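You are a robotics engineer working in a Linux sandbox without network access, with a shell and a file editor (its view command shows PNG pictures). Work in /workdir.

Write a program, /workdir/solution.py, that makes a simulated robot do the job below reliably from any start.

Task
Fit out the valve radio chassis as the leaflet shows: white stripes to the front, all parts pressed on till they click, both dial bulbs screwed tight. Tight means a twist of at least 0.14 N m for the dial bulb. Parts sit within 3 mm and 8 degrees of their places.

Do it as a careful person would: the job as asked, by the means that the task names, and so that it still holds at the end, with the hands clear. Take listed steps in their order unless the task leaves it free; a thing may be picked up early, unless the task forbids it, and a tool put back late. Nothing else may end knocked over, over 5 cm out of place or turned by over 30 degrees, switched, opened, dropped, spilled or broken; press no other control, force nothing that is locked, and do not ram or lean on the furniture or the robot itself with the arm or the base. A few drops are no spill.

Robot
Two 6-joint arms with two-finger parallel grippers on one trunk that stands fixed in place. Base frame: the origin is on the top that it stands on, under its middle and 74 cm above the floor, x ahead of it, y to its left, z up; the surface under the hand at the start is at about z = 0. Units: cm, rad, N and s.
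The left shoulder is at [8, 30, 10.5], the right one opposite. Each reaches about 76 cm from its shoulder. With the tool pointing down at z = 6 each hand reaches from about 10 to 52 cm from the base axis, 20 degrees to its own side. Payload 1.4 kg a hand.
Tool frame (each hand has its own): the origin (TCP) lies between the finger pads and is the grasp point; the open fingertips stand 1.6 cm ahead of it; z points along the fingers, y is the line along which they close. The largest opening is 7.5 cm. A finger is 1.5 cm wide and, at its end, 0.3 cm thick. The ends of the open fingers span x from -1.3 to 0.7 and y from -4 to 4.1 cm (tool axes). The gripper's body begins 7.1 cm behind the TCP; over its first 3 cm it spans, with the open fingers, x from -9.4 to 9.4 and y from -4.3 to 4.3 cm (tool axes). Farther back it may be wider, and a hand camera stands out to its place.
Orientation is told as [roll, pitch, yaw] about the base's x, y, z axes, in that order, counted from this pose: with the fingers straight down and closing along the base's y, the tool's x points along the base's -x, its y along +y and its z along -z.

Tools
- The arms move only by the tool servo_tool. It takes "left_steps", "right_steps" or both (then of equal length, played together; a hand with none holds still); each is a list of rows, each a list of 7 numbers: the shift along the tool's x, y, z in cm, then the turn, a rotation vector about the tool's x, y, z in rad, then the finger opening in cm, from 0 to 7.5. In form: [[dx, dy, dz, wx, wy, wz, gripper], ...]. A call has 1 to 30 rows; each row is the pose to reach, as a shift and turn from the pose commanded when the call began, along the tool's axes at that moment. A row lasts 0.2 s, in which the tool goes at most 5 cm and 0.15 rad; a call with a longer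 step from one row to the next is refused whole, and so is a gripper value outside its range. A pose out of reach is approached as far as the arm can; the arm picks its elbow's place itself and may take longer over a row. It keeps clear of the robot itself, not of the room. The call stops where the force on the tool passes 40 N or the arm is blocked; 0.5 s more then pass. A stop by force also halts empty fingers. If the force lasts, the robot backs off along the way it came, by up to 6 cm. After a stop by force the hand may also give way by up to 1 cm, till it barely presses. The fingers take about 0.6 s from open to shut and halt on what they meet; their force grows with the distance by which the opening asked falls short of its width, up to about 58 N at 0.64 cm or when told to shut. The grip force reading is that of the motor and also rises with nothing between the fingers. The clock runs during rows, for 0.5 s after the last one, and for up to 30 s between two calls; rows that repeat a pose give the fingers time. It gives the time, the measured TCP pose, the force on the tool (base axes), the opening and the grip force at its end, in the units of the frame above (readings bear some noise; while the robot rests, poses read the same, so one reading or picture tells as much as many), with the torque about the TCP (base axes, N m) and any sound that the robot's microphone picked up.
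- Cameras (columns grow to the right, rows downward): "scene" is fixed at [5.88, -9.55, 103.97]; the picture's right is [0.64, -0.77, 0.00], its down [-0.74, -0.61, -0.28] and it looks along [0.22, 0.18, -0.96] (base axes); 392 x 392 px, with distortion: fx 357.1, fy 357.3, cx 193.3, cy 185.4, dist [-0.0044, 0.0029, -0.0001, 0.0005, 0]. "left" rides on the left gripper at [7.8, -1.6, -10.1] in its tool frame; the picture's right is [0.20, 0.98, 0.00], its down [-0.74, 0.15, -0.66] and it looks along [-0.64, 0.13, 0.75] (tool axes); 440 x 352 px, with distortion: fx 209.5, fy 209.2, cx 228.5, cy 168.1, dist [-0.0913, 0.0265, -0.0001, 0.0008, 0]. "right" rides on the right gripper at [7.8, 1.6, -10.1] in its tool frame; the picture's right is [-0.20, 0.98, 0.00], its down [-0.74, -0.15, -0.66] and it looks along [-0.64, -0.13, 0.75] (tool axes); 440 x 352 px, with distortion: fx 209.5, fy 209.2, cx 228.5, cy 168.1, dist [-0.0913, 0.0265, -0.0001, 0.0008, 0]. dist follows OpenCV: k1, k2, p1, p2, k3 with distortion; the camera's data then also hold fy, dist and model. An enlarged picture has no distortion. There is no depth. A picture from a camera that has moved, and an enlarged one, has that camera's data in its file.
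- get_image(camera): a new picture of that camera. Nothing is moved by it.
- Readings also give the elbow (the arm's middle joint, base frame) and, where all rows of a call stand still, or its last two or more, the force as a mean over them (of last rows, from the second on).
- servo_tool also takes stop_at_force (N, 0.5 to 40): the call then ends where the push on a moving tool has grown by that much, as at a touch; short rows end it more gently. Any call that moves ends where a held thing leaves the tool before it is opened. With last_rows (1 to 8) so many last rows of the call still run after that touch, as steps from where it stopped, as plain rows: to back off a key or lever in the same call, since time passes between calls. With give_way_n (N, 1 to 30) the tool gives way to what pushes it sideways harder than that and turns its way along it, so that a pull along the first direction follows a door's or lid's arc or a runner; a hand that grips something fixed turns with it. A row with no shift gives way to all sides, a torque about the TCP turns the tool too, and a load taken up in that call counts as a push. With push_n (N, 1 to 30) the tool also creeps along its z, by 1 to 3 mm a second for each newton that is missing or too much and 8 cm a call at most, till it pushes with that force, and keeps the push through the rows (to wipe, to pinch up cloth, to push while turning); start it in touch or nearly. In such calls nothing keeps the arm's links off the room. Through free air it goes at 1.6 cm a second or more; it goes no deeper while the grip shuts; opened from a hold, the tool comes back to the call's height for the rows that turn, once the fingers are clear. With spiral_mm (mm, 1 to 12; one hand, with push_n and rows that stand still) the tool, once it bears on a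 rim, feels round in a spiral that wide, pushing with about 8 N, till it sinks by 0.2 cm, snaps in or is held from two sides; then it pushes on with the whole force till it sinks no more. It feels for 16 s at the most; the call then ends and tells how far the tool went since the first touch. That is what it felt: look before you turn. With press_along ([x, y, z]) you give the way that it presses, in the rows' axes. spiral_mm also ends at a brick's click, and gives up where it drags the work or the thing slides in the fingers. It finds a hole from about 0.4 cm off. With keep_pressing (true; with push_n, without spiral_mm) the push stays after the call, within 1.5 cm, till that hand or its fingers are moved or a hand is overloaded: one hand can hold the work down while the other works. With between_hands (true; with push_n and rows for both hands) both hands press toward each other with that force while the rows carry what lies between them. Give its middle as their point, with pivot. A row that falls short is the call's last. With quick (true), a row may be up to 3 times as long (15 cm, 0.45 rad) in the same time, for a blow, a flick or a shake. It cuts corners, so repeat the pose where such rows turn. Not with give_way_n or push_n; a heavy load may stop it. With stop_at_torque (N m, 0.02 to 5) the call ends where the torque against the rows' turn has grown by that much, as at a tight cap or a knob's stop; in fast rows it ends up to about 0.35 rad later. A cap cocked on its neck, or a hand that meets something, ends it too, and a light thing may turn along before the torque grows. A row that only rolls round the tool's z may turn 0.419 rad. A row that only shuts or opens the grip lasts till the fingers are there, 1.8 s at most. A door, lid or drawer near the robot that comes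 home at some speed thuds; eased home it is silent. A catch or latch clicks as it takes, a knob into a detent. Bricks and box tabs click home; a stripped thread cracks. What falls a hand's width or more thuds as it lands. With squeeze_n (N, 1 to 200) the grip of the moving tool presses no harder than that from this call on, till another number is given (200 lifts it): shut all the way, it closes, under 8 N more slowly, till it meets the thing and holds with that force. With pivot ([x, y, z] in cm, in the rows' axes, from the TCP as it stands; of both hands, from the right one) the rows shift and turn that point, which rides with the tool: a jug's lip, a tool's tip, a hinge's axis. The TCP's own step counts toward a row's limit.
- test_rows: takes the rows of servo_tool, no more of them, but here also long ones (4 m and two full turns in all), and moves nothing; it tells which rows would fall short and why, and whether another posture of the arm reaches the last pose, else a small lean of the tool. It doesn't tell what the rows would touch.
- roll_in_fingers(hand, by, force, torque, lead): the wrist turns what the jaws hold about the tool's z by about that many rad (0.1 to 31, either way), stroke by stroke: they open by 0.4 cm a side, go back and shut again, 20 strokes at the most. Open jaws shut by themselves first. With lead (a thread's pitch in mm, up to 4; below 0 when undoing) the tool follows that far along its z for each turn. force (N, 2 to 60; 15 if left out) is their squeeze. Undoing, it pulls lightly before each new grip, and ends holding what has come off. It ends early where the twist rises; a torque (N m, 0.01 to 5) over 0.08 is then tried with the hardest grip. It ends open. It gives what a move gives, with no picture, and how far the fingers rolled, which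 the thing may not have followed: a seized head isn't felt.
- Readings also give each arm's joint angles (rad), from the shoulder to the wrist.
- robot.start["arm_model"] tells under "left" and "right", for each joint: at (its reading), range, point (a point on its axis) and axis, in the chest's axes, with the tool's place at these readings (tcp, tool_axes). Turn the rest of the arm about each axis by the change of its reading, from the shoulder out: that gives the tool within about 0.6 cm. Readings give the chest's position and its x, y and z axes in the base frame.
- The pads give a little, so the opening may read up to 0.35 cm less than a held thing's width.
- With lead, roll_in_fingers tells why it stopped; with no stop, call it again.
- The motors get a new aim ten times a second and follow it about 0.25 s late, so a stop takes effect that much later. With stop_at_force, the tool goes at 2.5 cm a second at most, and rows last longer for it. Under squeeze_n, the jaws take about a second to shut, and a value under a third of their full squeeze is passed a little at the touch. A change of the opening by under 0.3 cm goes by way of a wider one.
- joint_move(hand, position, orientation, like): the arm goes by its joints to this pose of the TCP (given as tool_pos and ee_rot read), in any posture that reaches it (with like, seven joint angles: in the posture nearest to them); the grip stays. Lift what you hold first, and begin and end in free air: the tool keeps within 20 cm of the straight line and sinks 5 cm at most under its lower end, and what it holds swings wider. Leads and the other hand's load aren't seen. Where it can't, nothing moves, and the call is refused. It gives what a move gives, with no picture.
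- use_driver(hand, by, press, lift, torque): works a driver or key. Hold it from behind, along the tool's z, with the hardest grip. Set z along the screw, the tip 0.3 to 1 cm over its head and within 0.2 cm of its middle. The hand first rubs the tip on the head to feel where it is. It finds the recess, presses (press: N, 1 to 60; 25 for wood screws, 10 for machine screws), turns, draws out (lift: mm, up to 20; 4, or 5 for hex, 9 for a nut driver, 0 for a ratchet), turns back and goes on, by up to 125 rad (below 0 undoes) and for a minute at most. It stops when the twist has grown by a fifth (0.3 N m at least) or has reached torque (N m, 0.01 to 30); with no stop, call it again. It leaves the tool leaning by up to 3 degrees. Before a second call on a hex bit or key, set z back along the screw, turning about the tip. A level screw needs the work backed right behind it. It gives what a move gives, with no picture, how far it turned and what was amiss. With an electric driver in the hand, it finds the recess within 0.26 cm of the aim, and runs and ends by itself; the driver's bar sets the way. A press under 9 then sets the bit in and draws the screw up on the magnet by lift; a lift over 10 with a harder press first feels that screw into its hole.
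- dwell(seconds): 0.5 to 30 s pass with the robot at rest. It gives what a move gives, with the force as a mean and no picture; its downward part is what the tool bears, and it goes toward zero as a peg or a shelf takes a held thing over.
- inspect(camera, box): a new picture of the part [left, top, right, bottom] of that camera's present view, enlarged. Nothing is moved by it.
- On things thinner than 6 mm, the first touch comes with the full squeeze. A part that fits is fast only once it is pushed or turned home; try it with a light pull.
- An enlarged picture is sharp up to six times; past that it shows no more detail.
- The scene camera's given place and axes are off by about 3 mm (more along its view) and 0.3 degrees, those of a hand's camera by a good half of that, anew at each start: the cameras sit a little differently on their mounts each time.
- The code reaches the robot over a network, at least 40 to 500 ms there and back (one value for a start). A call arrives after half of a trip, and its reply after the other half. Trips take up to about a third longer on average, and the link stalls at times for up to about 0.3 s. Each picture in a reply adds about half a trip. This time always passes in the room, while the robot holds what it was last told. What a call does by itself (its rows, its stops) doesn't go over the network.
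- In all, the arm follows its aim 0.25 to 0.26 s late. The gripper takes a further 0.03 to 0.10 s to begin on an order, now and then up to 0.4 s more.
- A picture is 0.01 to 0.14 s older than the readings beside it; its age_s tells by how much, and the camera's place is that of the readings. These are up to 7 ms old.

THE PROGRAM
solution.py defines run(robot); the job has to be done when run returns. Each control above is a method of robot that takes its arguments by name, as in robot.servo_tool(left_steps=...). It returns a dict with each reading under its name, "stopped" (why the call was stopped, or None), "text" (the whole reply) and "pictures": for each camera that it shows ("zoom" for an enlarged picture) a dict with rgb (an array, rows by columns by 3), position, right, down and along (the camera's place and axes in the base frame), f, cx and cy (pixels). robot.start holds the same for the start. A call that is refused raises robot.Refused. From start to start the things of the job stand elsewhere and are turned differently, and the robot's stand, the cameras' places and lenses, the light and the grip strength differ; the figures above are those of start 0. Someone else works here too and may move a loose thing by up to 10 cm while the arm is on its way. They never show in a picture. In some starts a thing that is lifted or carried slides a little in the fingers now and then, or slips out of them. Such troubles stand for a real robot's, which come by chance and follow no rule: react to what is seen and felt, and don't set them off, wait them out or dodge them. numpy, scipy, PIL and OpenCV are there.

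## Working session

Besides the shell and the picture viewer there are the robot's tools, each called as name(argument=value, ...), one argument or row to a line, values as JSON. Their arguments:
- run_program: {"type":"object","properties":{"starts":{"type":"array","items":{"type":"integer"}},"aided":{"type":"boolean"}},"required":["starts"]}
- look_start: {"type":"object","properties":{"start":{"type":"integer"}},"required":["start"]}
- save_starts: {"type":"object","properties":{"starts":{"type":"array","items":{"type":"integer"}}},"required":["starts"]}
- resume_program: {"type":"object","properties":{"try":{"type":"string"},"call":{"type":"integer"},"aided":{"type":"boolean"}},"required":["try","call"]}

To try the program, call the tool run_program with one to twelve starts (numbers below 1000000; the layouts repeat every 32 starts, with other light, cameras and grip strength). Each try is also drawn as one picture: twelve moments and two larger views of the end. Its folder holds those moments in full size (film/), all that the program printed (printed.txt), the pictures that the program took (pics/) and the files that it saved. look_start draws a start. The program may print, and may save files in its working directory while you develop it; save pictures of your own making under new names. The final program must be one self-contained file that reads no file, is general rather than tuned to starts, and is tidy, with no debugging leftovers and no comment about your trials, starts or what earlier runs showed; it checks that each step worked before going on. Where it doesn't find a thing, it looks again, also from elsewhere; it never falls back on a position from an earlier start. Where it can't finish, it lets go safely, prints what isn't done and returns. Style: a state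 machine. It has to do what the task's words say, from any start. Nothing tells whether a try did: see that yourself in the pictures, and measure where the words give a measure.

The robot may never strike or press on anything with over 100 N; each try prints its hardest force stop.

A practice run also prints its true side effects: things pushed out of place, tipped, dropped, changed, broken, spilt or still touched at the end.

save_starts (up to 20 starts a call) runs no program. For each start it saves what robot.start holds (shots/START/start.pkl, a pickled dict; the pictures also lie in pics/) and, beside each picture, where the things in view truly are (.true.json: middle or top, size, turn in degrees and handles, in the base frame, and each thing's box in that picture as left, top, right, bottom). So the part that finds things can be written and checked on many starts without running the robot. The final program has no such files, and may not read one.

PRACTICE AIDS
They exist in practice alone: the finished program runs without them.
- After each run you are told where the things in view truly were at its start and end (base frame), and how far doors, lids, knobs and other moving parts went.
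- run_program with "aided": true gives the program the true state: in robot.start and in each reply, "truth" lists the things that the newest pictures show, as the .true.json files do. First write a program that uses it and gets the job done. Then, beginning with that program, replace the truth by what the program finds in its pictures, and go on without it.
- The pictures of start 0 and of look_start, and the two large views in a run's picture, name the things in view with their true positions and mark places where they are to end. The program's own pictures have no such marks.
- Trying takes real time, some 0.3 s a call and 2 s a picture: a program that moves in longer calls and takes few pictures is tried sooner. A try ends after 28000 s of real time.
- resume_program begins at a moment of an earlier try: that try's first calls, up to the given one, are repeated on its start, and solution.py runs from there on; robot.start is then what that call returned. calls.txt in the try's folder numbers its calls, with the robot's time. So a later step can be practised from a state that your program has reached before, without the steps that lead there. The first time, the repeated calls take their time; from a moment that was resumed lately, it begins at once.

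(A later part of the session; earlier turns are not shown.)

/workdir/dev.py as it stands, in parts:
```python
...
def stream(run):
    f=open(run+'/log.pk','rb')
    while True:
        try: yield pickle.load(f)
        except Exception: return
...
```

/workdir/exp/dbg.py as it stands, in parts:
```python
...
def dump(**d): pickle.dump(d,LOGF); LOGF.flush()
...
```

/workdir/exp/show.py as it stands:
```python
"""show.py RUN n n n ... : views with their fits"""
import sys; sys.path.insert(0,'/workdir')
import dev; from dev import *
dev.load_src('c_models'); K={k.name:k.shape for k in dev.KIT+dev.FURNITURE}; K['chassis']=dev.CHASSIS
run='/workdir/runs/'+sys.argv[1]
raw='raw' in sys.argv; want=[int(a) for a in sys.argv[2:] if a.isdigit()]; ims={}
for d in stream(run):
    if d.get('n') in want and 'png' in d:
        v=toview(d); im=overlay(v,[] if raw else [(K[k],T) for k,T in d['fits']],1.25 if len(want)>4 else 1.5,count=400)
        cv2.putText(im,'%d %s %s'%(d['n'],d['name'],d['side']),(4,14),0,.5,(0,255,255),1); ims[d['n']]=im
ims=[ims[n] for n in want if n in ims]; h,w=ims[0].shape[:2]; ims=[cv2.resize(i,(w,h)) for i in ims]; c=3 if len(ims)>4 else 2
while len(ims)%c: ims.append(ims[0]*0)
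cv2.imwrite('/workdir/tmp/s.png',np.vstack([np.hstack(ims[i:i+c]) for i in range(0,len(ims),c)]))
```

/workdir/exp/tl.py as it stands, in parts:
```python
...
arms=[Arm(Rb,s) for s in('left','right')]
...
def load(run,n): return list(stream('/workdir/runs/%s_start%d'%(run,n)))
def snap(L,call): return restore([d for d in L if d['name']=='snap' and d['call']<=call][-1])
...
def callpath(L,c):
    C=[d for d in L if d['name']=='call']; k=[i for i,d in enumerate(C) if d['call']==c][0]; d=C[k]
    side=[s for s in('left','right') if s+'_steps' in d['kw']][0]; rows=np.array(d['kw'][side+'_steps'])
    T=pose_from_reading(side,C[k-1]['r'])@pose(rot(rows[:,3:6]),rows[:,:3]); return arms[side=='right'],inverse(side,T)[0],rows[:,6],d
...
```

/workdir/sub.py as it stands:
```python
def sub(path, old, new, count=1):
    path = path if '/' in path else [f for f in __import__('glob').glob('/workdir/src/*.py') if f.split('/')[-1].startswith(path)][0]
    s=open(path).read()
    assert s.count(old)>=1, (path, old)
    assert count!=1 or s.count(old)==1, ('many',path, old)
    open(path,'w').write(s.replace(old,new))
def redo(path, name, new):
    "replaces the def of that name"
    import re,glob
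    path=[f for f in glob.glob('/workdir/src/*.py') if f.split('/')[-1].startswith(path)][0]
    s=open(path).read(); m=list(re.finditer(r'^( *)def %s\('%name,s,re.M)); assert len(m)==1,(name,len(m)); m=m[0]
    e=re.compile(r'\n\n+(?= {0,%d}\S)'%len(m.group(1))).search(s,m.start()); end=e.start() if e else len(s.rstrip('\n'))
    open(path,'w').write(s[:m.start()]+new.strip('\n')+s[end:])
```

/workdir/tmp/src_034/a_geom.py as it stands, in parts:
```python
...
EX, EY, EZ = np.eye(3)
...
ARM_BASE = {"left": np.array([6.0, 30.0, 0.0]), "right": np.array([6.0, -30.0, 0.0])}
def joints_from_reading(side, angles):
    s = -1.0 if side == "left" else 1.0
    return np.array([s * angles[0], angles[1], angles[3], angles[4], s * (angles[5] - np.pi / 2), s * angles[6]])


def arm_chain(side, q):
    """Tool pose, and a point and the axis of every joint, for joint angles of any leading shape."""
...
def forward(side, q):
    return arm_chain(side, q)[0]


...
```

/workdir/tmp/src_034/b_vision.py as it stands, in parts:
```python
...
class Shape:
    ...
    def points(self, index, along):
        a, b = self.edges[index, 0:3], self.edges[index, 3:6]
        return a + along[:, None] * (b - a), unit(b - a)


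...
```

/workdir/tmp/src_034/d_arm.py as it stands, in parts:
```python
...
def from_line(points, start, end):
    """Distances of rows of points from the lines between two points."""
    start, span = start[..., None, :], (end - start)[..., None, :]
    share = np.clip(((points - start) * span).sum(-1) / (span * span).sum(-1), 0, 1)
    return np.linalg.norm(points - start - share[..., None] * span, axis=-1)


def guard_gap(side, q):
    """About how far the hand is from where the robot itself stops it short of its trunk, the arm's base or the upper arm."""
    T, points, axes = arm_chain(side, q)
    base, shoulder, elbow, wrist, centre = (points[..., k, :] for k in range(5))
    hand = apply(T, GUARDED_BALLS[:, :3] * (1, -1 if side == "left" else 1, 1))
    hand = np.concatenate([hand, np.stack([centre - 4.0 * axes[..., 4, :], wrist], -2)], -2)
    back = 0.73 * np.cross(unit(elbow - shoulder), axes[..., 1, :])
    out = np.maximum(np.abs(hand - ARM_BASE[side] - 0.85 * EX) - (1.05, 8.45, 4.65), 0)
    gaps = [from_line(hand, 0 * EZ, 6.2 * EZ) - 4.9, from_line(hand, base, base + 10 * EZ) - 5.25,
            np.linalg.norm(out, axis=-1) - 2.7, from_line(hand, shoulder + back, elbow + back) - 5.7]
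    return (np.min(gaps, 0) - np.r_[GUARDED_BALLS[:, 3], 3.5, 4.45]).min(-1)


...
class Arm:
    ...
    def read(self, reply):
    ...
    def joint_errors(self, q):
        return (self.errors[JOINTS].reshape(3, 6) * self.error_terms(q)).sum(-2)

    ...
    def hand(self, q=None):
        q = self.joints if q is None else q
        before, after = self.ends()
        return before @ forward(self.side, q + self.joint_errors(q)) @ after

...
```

resume_program(
  try="035_start84",
  call=617,
  aided=true,
)

```text
start 84: the program ran to its end; ended at 1463 s after 270 calls; force stops 4, the hardest at 54 N; side effects: none; picture: runs/037_start84/film.png
truly, at the start (base frame, cm): valve radio chassis middle [29.5, 21.0, 4.4], turned -90.0 degrees; red valve middle [21.1, 51.0, 5.8], turned -70.0 degrees; red valve middle [21.1, 44.0, 5.8], turned -115.0 degrees; gold valve middle [27.5, 51.0, 5.8], turned -105.0 degrees; clear glass valve middle [27.5, 44.0, 6.2], turned -60.0 degrees; black valve middle [33.9, 51.0, 6.0], turned -120.0 degrees; green coil middle [60.4, -4.4, 3.1], turned -163.0 degrees; yellow coil middle [46.2, 20.6, 3.1], turned 162.0 degrees; purple coil middle [41.5, -1.8, 3.6], turned -83.0 degrees; screening can middle [40.3, 51.1, 5.6], turned -90.0 degrees; screening can middle [14.7, 50.9, 5.6], turned -90.0 degrees; screening can middle [14.7, 43.9, 5.6], turned -90.0 degrees; blue capacitor middle [47.5, 31.2, 1.5], turned -94.0 degrees; blue capacitor middle [49.0, 49.6, 1.5], turned -146.0 degrees; dial bulb middle [28.7, -1.2, 2.7], turned -93.0 degrees; dial bulb middle [28.4, -8.2, 2.7], turned -93.0 degrees
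truly, at the end (base frame, cm): valve radio chassis middle [29.5, 21.0, 4.4], turned -90.0 degrees; red valve middle [21.1, 51.0, 5.8], turned -70.0 degrees; red valve middle [21.1, 44.0, 5.8], turned -115.0 degrees; gold valve middle [27.5, 51.0, 5.8], turned -105.0 degrees; clear glass valve middle [27.5, 44.0, 6.2], turned -60.0 degrees; black valve middle [33.9, 51.0, 6.0], turned -120.0 degrees; green coil middle [60.4, -4.4, 3.1], turned -163.0 degrees; yellow coil middle [46.2, 20.6, 3.1], turned 162.0 degrees; purple coil middle [41.5, -1.8, 3.6], turned -83.0 degrees; screening can middle [40.3, 51.1, 5.6], turned -90.0 degrees; screening can middle [14.7, 50.9, 5.6], turned -90.0 degrees; screening can middle [14.7, 43.9, 5.6], turned -90.0 degrees; blue capacitor middle [36.7, 22.0, 8.6], turned -11.0 degrees; blue capacitor middle [6.5, -21.2, 1.5], turned -32.0 degrees; dial bulb middle [22.2, 30.6, 6.5], turned -16.0 degrees; dial bulb middle [22.2, 11.4, 6.5], turned -180.0 degrees
grip: the arm fell short
grip: the arm fell short
grip: the arm fell short
carry: stopped in row 5 (right hand): the force on the tool passed its limit at 51 N (the readings are from after the stop); the commanded pose is now the measured one
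carry: stopped in row 4 (right hand): the force on the tool passed its limit at 54 N (the readings are from after the stop); the commanded pose is now the measured one
carry: stopped in row 5 (right hand): the force on the tool passed its limit at 45 N (the readings are from after the stop); the commanded pose is now the measured one
carry: stopped in row 5 (right hand): the force on the tool passed its limit at 45 N (the readings are from after the stop); the commanded pose is now the measured one
grip: the arm fell short
grip: the arm fell short
Not done: the capacitor at (7.2, 7.2) on the chassis.
```

```bash
cd /workdir && cp tmp/final_1.py solution.py; sed -n '/^SEARCH/,$p' runs/037_start84/out.txt | grep -v "^      search\|^      learn" | cut -c1-330 | head -120
```

```text
SEARCH  t1174 call 73 view 19 cpu 14
    missing []
CHOOSE  t1174 call 73 view 19 cpu 14
INSPECT capacitor t1174 call 73 view 19 cpu 14
      chassis not seen, view 20
    thing capacitor True [  4.36 -18.7    1.54] [-163.69   90.32]
PLAN capacitor t1193 call 80 view 21 cpu 15
    plan capacitor cost 8.67 stops 453 518
APPROACH capacitor t1193 call 80 view 21 cpu 16
    allowed False 0.9 [ 2.11 -0.51  2.57  1.01 -0.02 -1.07]
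    thing capacitor True [  4.26 -18.74   1.56] [-46.64  89.88]
    pick left 11376 of 2400 z [-0.48 -0.23 -0.85]
GRIP capacitor t1210 call 88 view 22 cpu 16
      ! 1214.3 ["left hand out of reach, approached as far as the arm can: row 1 (row 1: the arm would meet the robot's body; short by 0.5 cm and 0.017 rad)"]
   ## Mishap('the arm fell short')
RECOVER capacitor t1214 call 91 view 22 cpu 16
    grip (5.29,) 5.32
    grip (7.5,) 7.5
CHOOSE capacitor t1228 call 98 view 22 cpu 16
INSPECT capacitor t1228 call 98 view 22 cpu 16
      chassis not seen, view 23
    thing capacitor True [  4.45 -18.78   1.55] [-34.06  89.81]
PLAN capacitor t1230 call 102 view 24 cpu 17
    plan capacitor cost 9.17 stops 452 518
APPROACH capacitor t1230 call 102 view 24 cpu 18
    thing capacitor True [  4.3  -18.82   1.56] [-27.02  89.59]
    pick left 4381 of 2400 z [-0.45 -0.12 -0.88]
GRIP capacitor t1236 call 105 view 25 cpu 18
      ! 1239.0 ["left hand out of reach, approached as far as the arm can: row 1 (row 1: the arm would meet the robot's body; short by 0.5 cm and 0.0 rad)"]
   ## Mishap('the arm fell short')
RECOVER capacitor t1239 call 107 view 25 cpu 18
    grip (4.59,) 4.57
    grip (7.5,) 7.52
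CHOOSE capacitor t1248 call 114 view 25 cpu 18
INSPECT capacitor t1248 call 114 view 25 cpu 18
      chassis not seen, view 26
    thing capacitor True [  4.38 -18.57   1.49] [ 8.12 89.65]
PLAN capacitor t1255 call 118 view 27 cpu 19
    plan capacitor cost 9.21 stops 424 519
APPROACH capacitor t1255 call 118 view 27 cpu 20
    thing capacitor True [  4.4  -18.55   1.47] [10.83 89.62]
    pick left 3056 of 2400 z [-0.53 -0.26 -0.81]
GRIP capacitor t1260 call 121 view 28 cpu 20
      ! 1270.0 ["left hand out of reach, approached as far as the arm can: row 2 (row 2: the arm would meet the robot's body; short by 0.4 cm and 0.0 rad)"]
   ## Mishap('the arm fell short')
RECOVER capacitor t1270 call 126 view 28 cpu 20
    grip (4.8999999999999995,) 4.87
    grip (7.5,) 7.48
CHOOSE capacitor t1281 call 133 view 28 cpu 20
INSPECT capacitor t1281 call 133 view 28 cpu 20
    thing capacitor True [  4.47 -18.6    1.5 ] [17.4  89.71]
PLAN capacitor t1293 call 140 view 30 cpu 21
    plan capacitor cost 9.15 stops 447 519
APPROACH capacitor t1293 call 140 view 30 cpu 22
    thing capacitor True [  4.36 -18.65   1.47] [23.05 89.74]
    pick right 3901 of 2400 z [-0.12 -0.03 -0.99]
GRIP capacitor t1300 call 146 view 31 cpu 22
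    down [-0.04 -0.02 -0.05 -0.04  0.01 -0.26] [ 0.3 -0.5  1.3]
    grip (0.0,) 2.93
    lifted F [ -1.2  -0.5 -15. ]
CARRY capacitor t1311 call 153 view 31 cpu 22
      ! 1313.5 ['stopped in row 5 (right hand): the force on the tool passed its limit at 51 N (the readings are from after the stop); the commanded pose is now the measured one']
   ## Mishap('stopped in row 5 (right hand): the force on the tool passed its limit at 51 N (the readings are from after the stop); the commanded pose is now the measured one')
RECOVER capacitor t1314 call 156 view 31 cpu 22
CARRY capacitor t1317 call 159 view 31 cpu 23
      ! 1318.6 ['stopped in row 4 (right hand): the force on the tool passed its limit at 54 N (the readings are from after the stop); the commanded pose is now the measured one']
   ## Mishap('stopped in row 4 (right hand): the force on the tool passed its limit at 54 N (the readings are from after the stop); the commanded pose is now the measured one')
RECOVER capacitor t1319 call 161 view 31 cpu 23
CARRY capacitor t1322 call 164 view 31 cpu 23
    allowed True 0.8 [ 1.14 -0.31  2.51  0.95 -0.09  0.48]
    goal False None [  4.36 -18.65   1.47] [23.05 89.74] q [ 1.14 -0.33  2.47  0.98 -0.07  0.49]
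SET_DOWN capacitor t1325 call 168 view 31 cpu 23
      sight_load 0.04 n261 s0.2 [-0.03 -0.01  0.01 -0.05  0.07 -0.01]
    load [0. 0. 0. 0. 0. 0.]
    align [0.5] off [-0.21  0.03  0.56 -0.07  0.67 -0.09] F [0.6 0.9 2. ] w 2.88
    lower [-0.3   0.06] off [-0.1   0.18  0.09  0.12  0.68 -0.47] F [-0.7  2.7  5.1] w 2.89
RELEASE capacitor t1334 call 175 view 32 cpu 23
    grip (3.83,) 3.87
    grip (7.5,) 7.45
CHOOSE capacitor t1342 call 181 view 32 cpu 23
INSPECT capacitor t1342 call 181 view 32 cpu 23
    thing capacitor True [  4.49 -20.96   1.46] [-137.65   90.25]
PLAN capacitor t1347 call 186 view 34 cpu 24
    plan capacitor cost 8.92 stops 200 519
APPROACH capacitor t1347 call 186 view 34 cpu 25
    thing capacitor True [  4.47 -20.85   1.47] [-23.99  89.92]
    pick right 11817 of 2400 z [ 0.06  0.03 -1.  ]
GRIP capacitor t1355 call 192 view 35 cpu 25
    down [-0.02 -0.04  0.02 -0.36  0.15  0.05] [-0.3  1.5  2.1]
    grip (0.0,) 2.84
    lifted F [ -1.4   0.  -18.5]
CARRY capacitor t1367 call 199 view 35 cpu 25
      ! 1368.8 ['stopped in row 5 (right hand): the force on the tool passed its limit at 45 N (the readings are from after the stop); the commanded pose is now the measured one']
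   ## Mishap('stopped in row 5 (right hand): the force on the tool passed its limit at 45 N (the readings are from after the stop); the commanded pose is now the measured one')
RECOVER capacitor t1369 call 202 view 35 cpu 25
CARRY capacitor t1372 call 205 view 35 cpu 25
      ! 1374.2 ['stopped in row 5 (right hand): the force on the tool passed its limit at 45 N (the readings are from after the stop); the commanded pose is now the measured one']
   ## Mishap('stopped in row 5 (right hand): the force on the tool passed its limit at 45 N (the readings are from after the stop); the commanded pose is now the measured one')
RECOVER capacitor t1374 call 208 view 35 cpu 26
CARRY capacitor t1377 call 211 view 35 cpu 26
    goal False None [  4.47 -20.85   1.47] [-23.99  89.92] q [ 1.44 -0.46  2.51  0.97  0.06  0.43]
SET_DOWN capacitor t1380 call 215 view 35 cpu 26
      sight_load 0.05 n256 s0.5 [ 0.    0.07  0.05 -0.09  0.11 -0.13]
    load [0. 0. 0. 0. 0. 0.]
    align [0.5] off [-0.03  0.04  0.42  0.43  0.05  0.45] F [-0.1  1.5  5.8] w 2.83
    lower [-0.3   0.06] off [-0.03  0.12 -0.02  0.41 -0.1   0.52] F [0.8 0.7 9.9] w 2.86
    lower [-0.7   0.06] off [-0.01  0.09 -0.04  0.19 -0.08  0.39] F [-0.4 -0.4 14.9] w 2.86
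RELEASE capacitor t1391 call 223 view 36 cpu 26
    grip (3.7399999999999998,) 3.73
    grip (7.5,) 7.51
CHOOSE capacitor t1399 call 229 view 36 cpu 26
INSPECT capacitor t1399 call 229 view 36 cpu 26
    thing capacitor True [  9.75 -16.57   1.39] [-119.02   88.38]
PLAN capacitor t1405 call 234 view 38 cpu 27
    plan capacitor cost 8.93 stops 373 519
APPROACH capacitor t1405 call 234 view 38 cpu 28
    thing capacitor True [  9.49 -16.5    1.39] [-120.77   87.75]
    pick left 8484 of 2400 z [-0.35 -0.5  -0.79]
GRIP capacitor t1421 call 239 view 39 cpu 28
      ! 1426.7 ["left hand out of reach, approached as far as the arm can: row 5 (row 5: the arm would meet the robot's body; short by 0.6 cm and 0.0 rad)"]
```

```bash
cd /workdir && cat > exp/t151.py <<'E'
exec(open('/workdir/exp/tl.py').read())
np.set_printoptions(precision=2,suppress=True,linewidth=190)
L=load('037',84); b=snap(L,140)
C={d['call']:d for d in L if d['name']=='call'}
for c in list(range(149,169))+list(range(197,212)):
    d=C.get(c)
    if not d or d['what']!='servo_tool': continue
    r=d['r']; q=joints_from_reading('right',r['right_joint angles'])
    print(c,d['state'],q,'g %.1f'%guard_gap('right',q),'F',r['right_force'],'T',r['right_torque'],r['right_tool_pos'],bool(r['stopped']))
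    if r['stopped']:
        a,Q,_,_=callpath(L,c)
        for x in Q[:9]: print('        ',x,'g %.1f'%guard_gap('right',x),'true %.1f'%guard_gap('right',x+a.joint_errors(x)),forward('right',x)[:3,3])
for c in (91,107,126):
    a,Q,_,d=callpath(L,c); x=Q[-1]; T,P,A=arm_chain('left',x); print(c,x,'g %.1f'%guard_gap('left',x),P[2:5].round(1).tolist(), 'forearm to trunk %.1f'%np.hypot(*np.linspace(P[2],P[3],30)[:,:2].T).min())
E
python exp/t151.py; ls runs/037_start84/film
```

```text
149 grip [ 1.13 -0.37  2.44  1.06 -0.1   0.46] g 0.6 F [0.0, -0.4, -0.2] T [-0.01, 0.04, 0.02] [8.27, -16.57, 4.82] False
150 grip [ 1.14 -0.33  2.48  1.   -0.09  0.48] g 0.8 F [0.7, 0.4, 1.9] T [-0.01, 0.01, 0.04] [8.44, -16.38, 3.44] False
151 grip [ 1.14 -0.31  2.51  0.95 -0.09  0.48] g 0.8 F [0.3, -0.5, 1.3] T [0.01, 0.05, 0.02] [8.39, -16.38, 2.43] False
152 grip [ 1.14 -0.31  2.51  0.94 -0.09  0.47] g 0.8 F [0.3, 0.4, 0.9] T [-0.02, 0.04, 0.05] [8.39, -16.36, 2.38] False
153 grip [ 1.13 -0.33  2.48  0.99 -0.08  0.47] g 1.0 F [-1.2, -0.5, -15.0] T [0.21, -0.05, -0.05] [8.64, -16.34, 3.25] False
156 carry [ 1.14 -0.31  2.47  0.98 -0.08  0.48] g 1.1 F [0.3, 1.3, -1.3] T [-0.02, 0.0, -0.01] [8.72, -16.18, 3.13] True
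         [ 1.13 -0.3   2.49  0.95 -0.08  0.47] g 1.0 true -0.8 [  8.7  -16.31   2.55]
         [ 1.13 -0.31  2.46  0.99 -0.08  0.47] g 1.1 true -0.7 [  8.78 -16.22   3.41]
         [ 1.13 -0.34  2.39  1.1  -0.08  0.47] g 1.1 true -0.6 [  8.81 -16.25   5.74]
         [ 1.14 -0.34  2.32  1.17 -0.08  0.42] g 1.7 true 0.1 [  9.   -16.14   7.28]
         [ 1.17 -0.3   2.29  1.17 -0.07  0.32] g 2.9 true 1.2 [  9.49 -15.58   7.42]
         [ 1.19 -0.25  2.25  1.16 -0.06  0.21] g 3.0 true 2.3 [  9.98 -14.94   7.52]
         [ 1.22 -0.2   2.21  1.16 -0.05  0.11] g 2.8 true 2.0 [ 10.47 -14.21   7.58]
         [ 1.24 -0.16  2.17  1.16 -0.04  0.01] g 2.8 true 1.9 [ 10.96 -13.39   7.59]
         [ 1.27 -0.11  2.14  1.16 -0.03 -0.1 ] g 3.3 true 2.3 [ 11.41 -12.49   7.57]
157 recover [ 1.14 -0.31  2.47  0.98 -0.08  0.48] g 1.1 F [0.0, 0.7, -1.3] T [0.01, -0.02, -0.04] [8.71, -16.21, 3.14] False
159 recover [ 1.14 -0.33  2.47  0.99 -0.07  0.48] g 1.2 F [-2.8, 1.9, -29.9] T [0.19, 0.01, -0.09] [8.76, -16.19, 3.47] False
161 carry [ 1.15 -0.32  2.46  0.98 -0.07  0.49] g 1.5 F [-1.6, 1.9, -1.8] T [0.06, -0.08, -0.05] [8.86, -15.82, 3.33] True
         [ 1.14 -0.3   2.49  0.95 -0.07  0.49] g 1.2 true -0.6 [  8.8  -16.14   2.61]
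         [ 1.14 -0.29  2.48  0.96 -0.07  0.49] g 1.3 true -0.5 [  8.87 -16.06   2.72]
         [ 1.14 -0.33  2.38  1.09 -0.07  0.49] g 1.3 true -0.5 [  8.91 -16.06   5.53]
         [ 1.16 -0.22  2.23  1.14 -0.07  0.43] g 4.2 true 2.2 [  9.93 -13.52   7.38]
         [ 1.2  -0.02  2.06  1.14 -0.07  0.34] g 5.7 true 6.0 [11.35 -9.33  7.56]
         [ 1.23  0.17  1.89  1.13 -0.07  0.26] g 4.6 true 4.5 [12.49 -5.06  6.79]
         [ 1.23  0.22  1.94  1.03 -0.07  0.25] g 3.5 true 3.3 [12.57 -4.57  4.13]
         [ 1.23  0.23  1.98  0.97 -0.07  0.25] g 3.2 true 3.0 [12.52 -4.66  2.63]
162 recover [ 1.15 -0.32  2.46  0.98 -0.07  0.49] g 1.5 F [-1.0, 2.1, -1.4] T [0.04, -0.08, -0.01] [8.85, -15.86, 3.33] False
164 recover [ 1.15 -0.33  2.46  0.99 -0.06  0.49] g 1.6 F [-1.7, 1.9, -27.1] T [0.25, 0.01, -0.07] [8.92, -15.8, 3.64] False
167 carry [ 1.15 -0.33  2.46  0.98 -0.07  0.49] g 1.5 F [-2.9, 2.6, -21.2] T [0.06, -0.02, -0.13] [8.84, -15.81, 3.63] False
197 grip [ 1.45 -0.45  2.54  0.93  0.06  0.43] g 1.3 F [-0.3, 1.5, 2.1] T [-0.31, 0.08, -0.04] [6.85, -16.26, 2.89] False
198 grip [ 1.45 -0.45  2.54  0.93  0.06  0.43] g 1.3 F [0.1, 0.3, 3.3] T [-0.05, 0.02, 0.01] [6.86, -16.22, 2.86] False
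199 grip [ 1.45 -0.46  2.52  0.97  0.06  0.43] g 1.2 F [-1.4, 0.0, -18.5] T [0.27, -0.15, -0.11] [6.93, -16.52, 3.51] False
202 carry [ 1.44 -0.46  2.52  0.96  0.06  0.43] g 1.4 F [-0.8, 0.2, -0.9] T [-0.09, 0.03, 0.02] [6.95, -16.27, 3.63] True
         [ 1.45 -0.46  2.54  0.95  0.07  0.44] g 1.1 true -0.6 [  6.9  -16.62   3.08]
         [ 1.45 -0.44  2.56  0.92  0.06  0.44] g 0.6 true -0.8 [  6.84 -16.86   2.23]
         [ 1.44 -0.47  2.48  1.03  0.06  0.44] g 0.9 true -0.7 [  6.88 -16.81   4.58]
         [ 1.44 -0.48  2.37  1.15  0.06  0.44] g 1.3 true -0.2 [  6.95 -16.69   7.51]
         [ 1.44 -0.49  2.28  1.25  0.06  0.43] g 2.7 true 1.6 [  7.   -16.68   9.89]
         [ 1.44 -0.49  2.19  1.33  0.06  0.43] g 4.4 true 3.0 [  7.03 -16.79  12.17]
         [ 1.43 -0.52  2.1   1.4   0.06  0.4 ] g 4.8 true 3.7 [  7.17 -16.71  14.64]
         [ 1.43 -0.5   2.12  1.36  0.05  0.3 ] g 3.8 true 3.2 [  7.52 -16.2   13.95]
         [ 1.44 -0.47  2.13  1.33  0.05  0.21] g 3.1 true 2.4 [  7.83 -15.75  13.34]
203 recover [ 1.44 -0.46  2.52  0.97  0.06  0.43] g 1.3 F [-0.4, 2.0, -2.4] T [-0.05, 0.0, -0.03] [6.94, -16.32, 3.63] False
205 recover [ 1.44 -0.46  2.51  0.98  0.06  0.43] g 1.3 F [-1.5, 1.5, -29.5] T [0.3, 0.07, -0.03] [7.0, -16.38, 3.79] False
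208 carry [ 1.44 -0.46  2.51  0.96  0.06  0.43] g 1.4 F [-0.6, 1.0, -1.9] T [-0.09, 0.04, 0.04] [6.96, -16.28, 3.64] True
         [ 1.44 -0.44  2.52  0.95  0.07  0.43] g 1.3 true -0.5 [  7.01 -16.39   3.23]
         [ 1.44 -0.41  2.55  0.91  0.07  0.43] g 0.9 true -0.5 [  7.01 -16.47   2.1 ]
         [ 1.44 -0.43  2.48  1.01  0.07  0.43] g 1.4 true -0.4 [  7.07 -16.34   4.2 ]
         [ 1.43 -0.45  2.38  1.12  0.07  0.42] g 1.7 true -0.0 [  7.21 -16.26   6.92]
         [ 1.36 -0.34  2.31  1.08  0.06  0.26] g 2.6 true 1.8 [  9.19 -14.15   7.13]
         [ 1.29 -0.23  2.23  1.03  0.05  0.08] g 3.3 true 2.3 [ 11.83 -11.87   7.09]
         [ 1.28 -0.19  2.31  0.92  0.05  0.07] g 2.8 true 1.7 [ 12.   -11.71   4.49]
         [ 1.28 -0.18  2.36  0.85  0.05  0.07] g 2.4 true 1.3 [ 11.95 -11.82   3.06]
209 recover [ 1.44 -0.46  2.51  0.97  0.06  0.43] g 1.4 F [-0.8, 2.7, -3.0] T [-0.02, 0.04, -0.01] [6.96, -16.33, 3.64] False
211 recover [ 1.44 -0.46  2.51  0.98  0.06  0.43] g 1.3 F [-0.4, 2.6, -31.1] T [0.22, 0.1, 0.02] [7.0, -16.34, 3.8] False
91 [-1.26  0.76  1.17  1.07  0.56 -1.49] g 10.7 [[12.1, 10.7, 29.6], [19.6, -13.1, 26.5], [19.9, -14.1, 19.2]] forearm to trunk 14.8
107 [-1.26  0.91  0.88  1.34  0.5  -1.33] g 11.4 [[12.9, 8.3, 26.8], [20.5, -15.8, 27.3], [20.5, -15.8, 19.9]] forearm to trunk 14.8
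126 [-1.38  0.7   1.21  1.02  0.61  1.47] g 9.9 [[9.5, 11.4, 30.7], [14.2, -13.3, 28.3], [14.5, -14.8, 21.0]] forearm to trunk 11.5
00_1038s.png
01_1049s.png
02_1049s.png
03_1105s.png
04_1164s.png
05_1225s.png
06_1225s.png
07_1293s.png
08_1363s.png
09_1435s.png
10_1435s.png
11_1463s.png
```

```bash
cd /workdir && cat > tmp/e130.py <<'E'
from sub import *
sub('d','''    """About how far the hand is from where the robot itself stops it short of its trunk, the arm's base or the upper arm."""''',
'''    """About how far the hand is from where the robot itself stops it short of its trunk, either arm's base or the upper arm."""''')
sub('d','''    out = np.maximum(np.abs(hand - ARM_BASE[side] - 0.85 * EX) - (1.05, 8.45, 4.65), 0)
    gaps = [from_line(hand, 0 * EZ, 6.2 * EZ) - 4.9, from_line(hand, base, base + 10 * EZ) - 5.25,''',
'''    from_base = hand - np.where(hand[..., 1:2] > 0, ARM_BASE["left"], ARM_BASE["right"])
    out = np.maximum(np.abs(from_base - 0.85 * EX) - (1.05, 8.45, 4.65), 0)
    gaps = [from_line(hand, 0 * EZ, 6.2 * EZ) - 4.9, from_line(from_base, 0 * EZ, 10 * EZ) - 5.25,''')
sub('d','''    base, shoulder, elbow, wrist, centre = (points[..., k, :] for k in range(5))''','''    shoulder, elbow, wrist, centre = (points[..., k, :] for k in range(1, 5))''')
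E
PYTHONPATH=. python tmp/e130.py; python exp/t151.py | tail -3
cat > exp/t152.py <<'E'
exec(open('/workdir/exp/tl.py').read())
np.set_printoptions(precision=2,suppress=True,linewidth=190)
rows=[]
for p in sorted(glob.glob('runs/03[2347]_start*')):
    if not os.path.exists(p+'/log.pk'): continue
    for d in stream(p):
        if d['name']=='snap':
            for a,s in zip(arms,d['arms']): a.errors=s['errors']
        if d['name']=='call' and d['what']=='servo_tool' and d['state'] not in('find_chassis','calibrate','survey'):
            a=arms['right_steps' in d['kw']]; r=d['r']; q=joints_from_reading(a.side,r[a.side+'_joint angles'])
            if q[2]>2.0: rows.append((p[5:],d['call'],d['state'],a.side,guard_gap(a.side,q),guard_gap(a.side,q+a.joint_errors(q)),np.array(r[a.side+'_force']),q,a.joint_errors(q)))
pickle.dump(rows,open('tmp/guardrows.pk','wb'))
import itertools
for k,g in itertools.groupby([r for r in rows if r[5]<0.3],key=lambda r:(r[0],r[2],r[3],r[1]//40)):
    g=list(g); w=min(g,key=lambda r:r[5]); print(k[:3],w[1],len(g),'read %.1f true %.1f'%w[4:6],w[6],'maxF %.0f'%max(np.linalg.norm(r[6]) for r in g),w[7])
E
python exp/t152.py
```

```text
91 [-1.26  0.76  1.17  1.07  0.56 -1.49] g -0.3 [[12.1, 10.7, 29.6], [19.6, -13.1, 26.5], [19.9, -14.1, 19.2]] forearm to trunk 14.8
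107 [-1.26  0.91  0.88  1.34  0.5  -1.33] g -0.7 [[12.9, 8.3, 26.8], [20.5, -15.8, 27.3], [20.5, -15.8, 19.9]] forearm to trunk 14.8
126 [-1.38  0.7   1.21  1.02  0.61  1.47] g -1.1 [[9.5, 11.4, 30.7], [14.2, -13.3, 28.3], [14.5, -14.8, 21.0]] forearm to trunk 11.5
('033_start46', 'screw', 'left') 234 14 read 1.0 true -1.1 [-0.3 -0.6  1.1] maxF 3 [ 0.67 -0.66  2.41  1.27  0.04 -1.54]
('033_start46', 'screw', 'left') 270 40 read 1.0 true -1.1 [ 0.9 -0.1  1.5] maxF 4 [ 0.67 -0.66  2.41  1.27  0.04 -1.55]
('033_start46', 'screw', 'left') 281 2 read 1.0 true -1.1 [-0.1  1.3  2.9] maxF 3 [ 0.67 -0.66  2.41  1.28  0.04 -1.55]
('033_start60', 'grip', 'left') 470 2 read 0.4 true 0.2 [-0.8  1.1  5.6] maxF 6 [-1.35  0.03  2.22  0.93  0.04 -0.64]
('033_start68', 'set_down', 'left') 646 7 read 0.5 true -0.2 [ 0.6  1.6 13.9] maxF 14 [-1.5  -0.35  2.54  0.92  0.05 -1.52]
('033_start68', 'release', 'left') 648 2 read 0.5 true -0.2 [-0.5 -0.1  0.1] maxF 1 [-1.49 -0.36  2.53  0.93  0.05 -1.51]
('034_start71', 'grip', 'left') 1065 2 read 1.1 true 0.1 [ 0.6 -0.5  2.4] maxF 3 [ 0.29 -0.84  2.44  1.23 -0.26 -0.73]
('034_start79', 'release', 'left') 707 2 read -0.2 true 0.3 [ 0.1 -0.7  0.6] maxF 1 [ 0.03 -0.06  2.2   1.42 -0.06  0.07]
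('037_start84', 'approach', 'right') 144 1 read 1.4 true -0.5 [-2.  -0.2  0.6] maxF 2 [ 1.13 -0.53  2.42  1.09 -0.09  0.47]
('037_start84', 'grip', 'right') 149 7 read 0.6 true -1.2 [ 0.  -0.4 -0.2] maxF 15 [ 1.13 -0.37  2.44  1.06 -0.1   0.46]
('037_start84', 'carry', 'right') 156 1 read 1.1 true -0.7 [ 0.3  1.3 -1.3] maxF 2 [ 1.14 -0.31  2.47  0.98 -0.08  0.48]
('037_start84', 'recover', 'right') 157 2 read 1.1 true -0.7 [ 0.   0.7 -1.3] maxF 30 [ 1.14 -0.31  2.47  0.98 -0.08  0.48]
('037_start84', 'carry', 'right') 161 1 read 1.5 true -0.4 [-1.6  1.9 -1.8] maxF 3 [ 1.15 -0.32  2.46  0.98 -0.07  0.49]
('037_start84', 'recover', 'right') 162 2 read 1.5 true -0.5 [-1.   2.1 -1.4] maxF 27 [ 1.15 -0.32  2.46  0.98 -0.07  0.49]
('037_start84', 'carry', 'right') 167 1 read 1.5 true -0.5 [ -2.9   2.6 -21.2] maxF 22 [ 1.15 -0.33  2.46  0.98 -0.07  0.49]
('037_start84', 'set_down', 'right') 172 6 read 0.6 true -1.3 [0.3 1.9 2.4] maxF 6 [ 1.13 -0.32  2.49  0.98 -0.1   0.48]
('037_start84', 'release', 'right') 176 4 read 0.7 true -1.2 [-0.2 -0.2  0.6] maxF 2 [ 1.13 -0.3   2.5   0.95 -0.11  0.48]
('037_start84', 'approach', 'right') 190 1 read 1.6 true -0.3 [-1.7  1.3  0.8] maxF 2 [ 1.45 -0.57  2.42  1.1   0.07  0.42]
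('037_start84', 'grip', 'right') 199 7 read 1.2 true -0.7 [ -1.4   0.  -18.5] maxF 19 [ 1.45 -0.46  2.52  0.97  0.06  0.43]
('037_start84', 'carry', 'right') 202 1 read 1.4 true -0.6 [-0.8  0.2 -0.9] maxF 1 [ 1.44 -0.46  2.52  0.96  0.06  0.43]
('037_start84', 'recover', 'right') 203 2 read 1.3 true -0.6 [-0.4  2.  -2.4] maxF 30 [ 1.44 -0.46  2.52  0.97  0.06  0.43]
('037_start84', 'carry', 'right') 208 1 read 1.4 true -0.5 [-0.6  1.  -1.9] maxF 2 [ 1.44 -0.46  2.51  0.96  0.06  0.43]
('037_start84', 'recover', 'right') 211 2 read 1.3 true -0.6 [ -0.4   2.6 -31.1] maxF 31 [ 1.44 -0.46  2.51  0.98  0.06  0.43]
('037_start84', 'carry', 'right') 214 1 read 1.3 true -0.6 [  0.4  -2.3 -27.4] maxF 27 [ 1.44 -0.46  2.51  0.97  0.06  0.43]
('037_start84', 'set_down', 'right') 218 7 read 1.4 true -0.6 [0.9 1.5 4.6] maxF 15 [ 1.45 -0.46  2.52  0.96  0.06  0.43]
('037_start84', 'release', 'right') 225 4 read 1.4 true -0.4 [0.4 0.1 1.6] maxF 5 [ 1.46 -0.45  2.54  0.92  0.06  0.43]
```

```bash
cd /workdir && python exp/show.py 037_start84 31 32 35 36; python - <<'E'
import cv2,numpy as np
a=cv2.imread('/workdir/tmp/s.png'); print(a.shape)
b=np.hstack([cv2.resize(cv2.imread('/workdir/runs/037_start84/film/'+n),(a.shape[1]//2,a.shape[1]//2)) for n in('08_1363s.png','11_1463s.png')])
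cv2.imwrite('/workdir/tmp/s.png',np.vstack([a,b]))
E
```

```text
(1052, 1320, 3)
```

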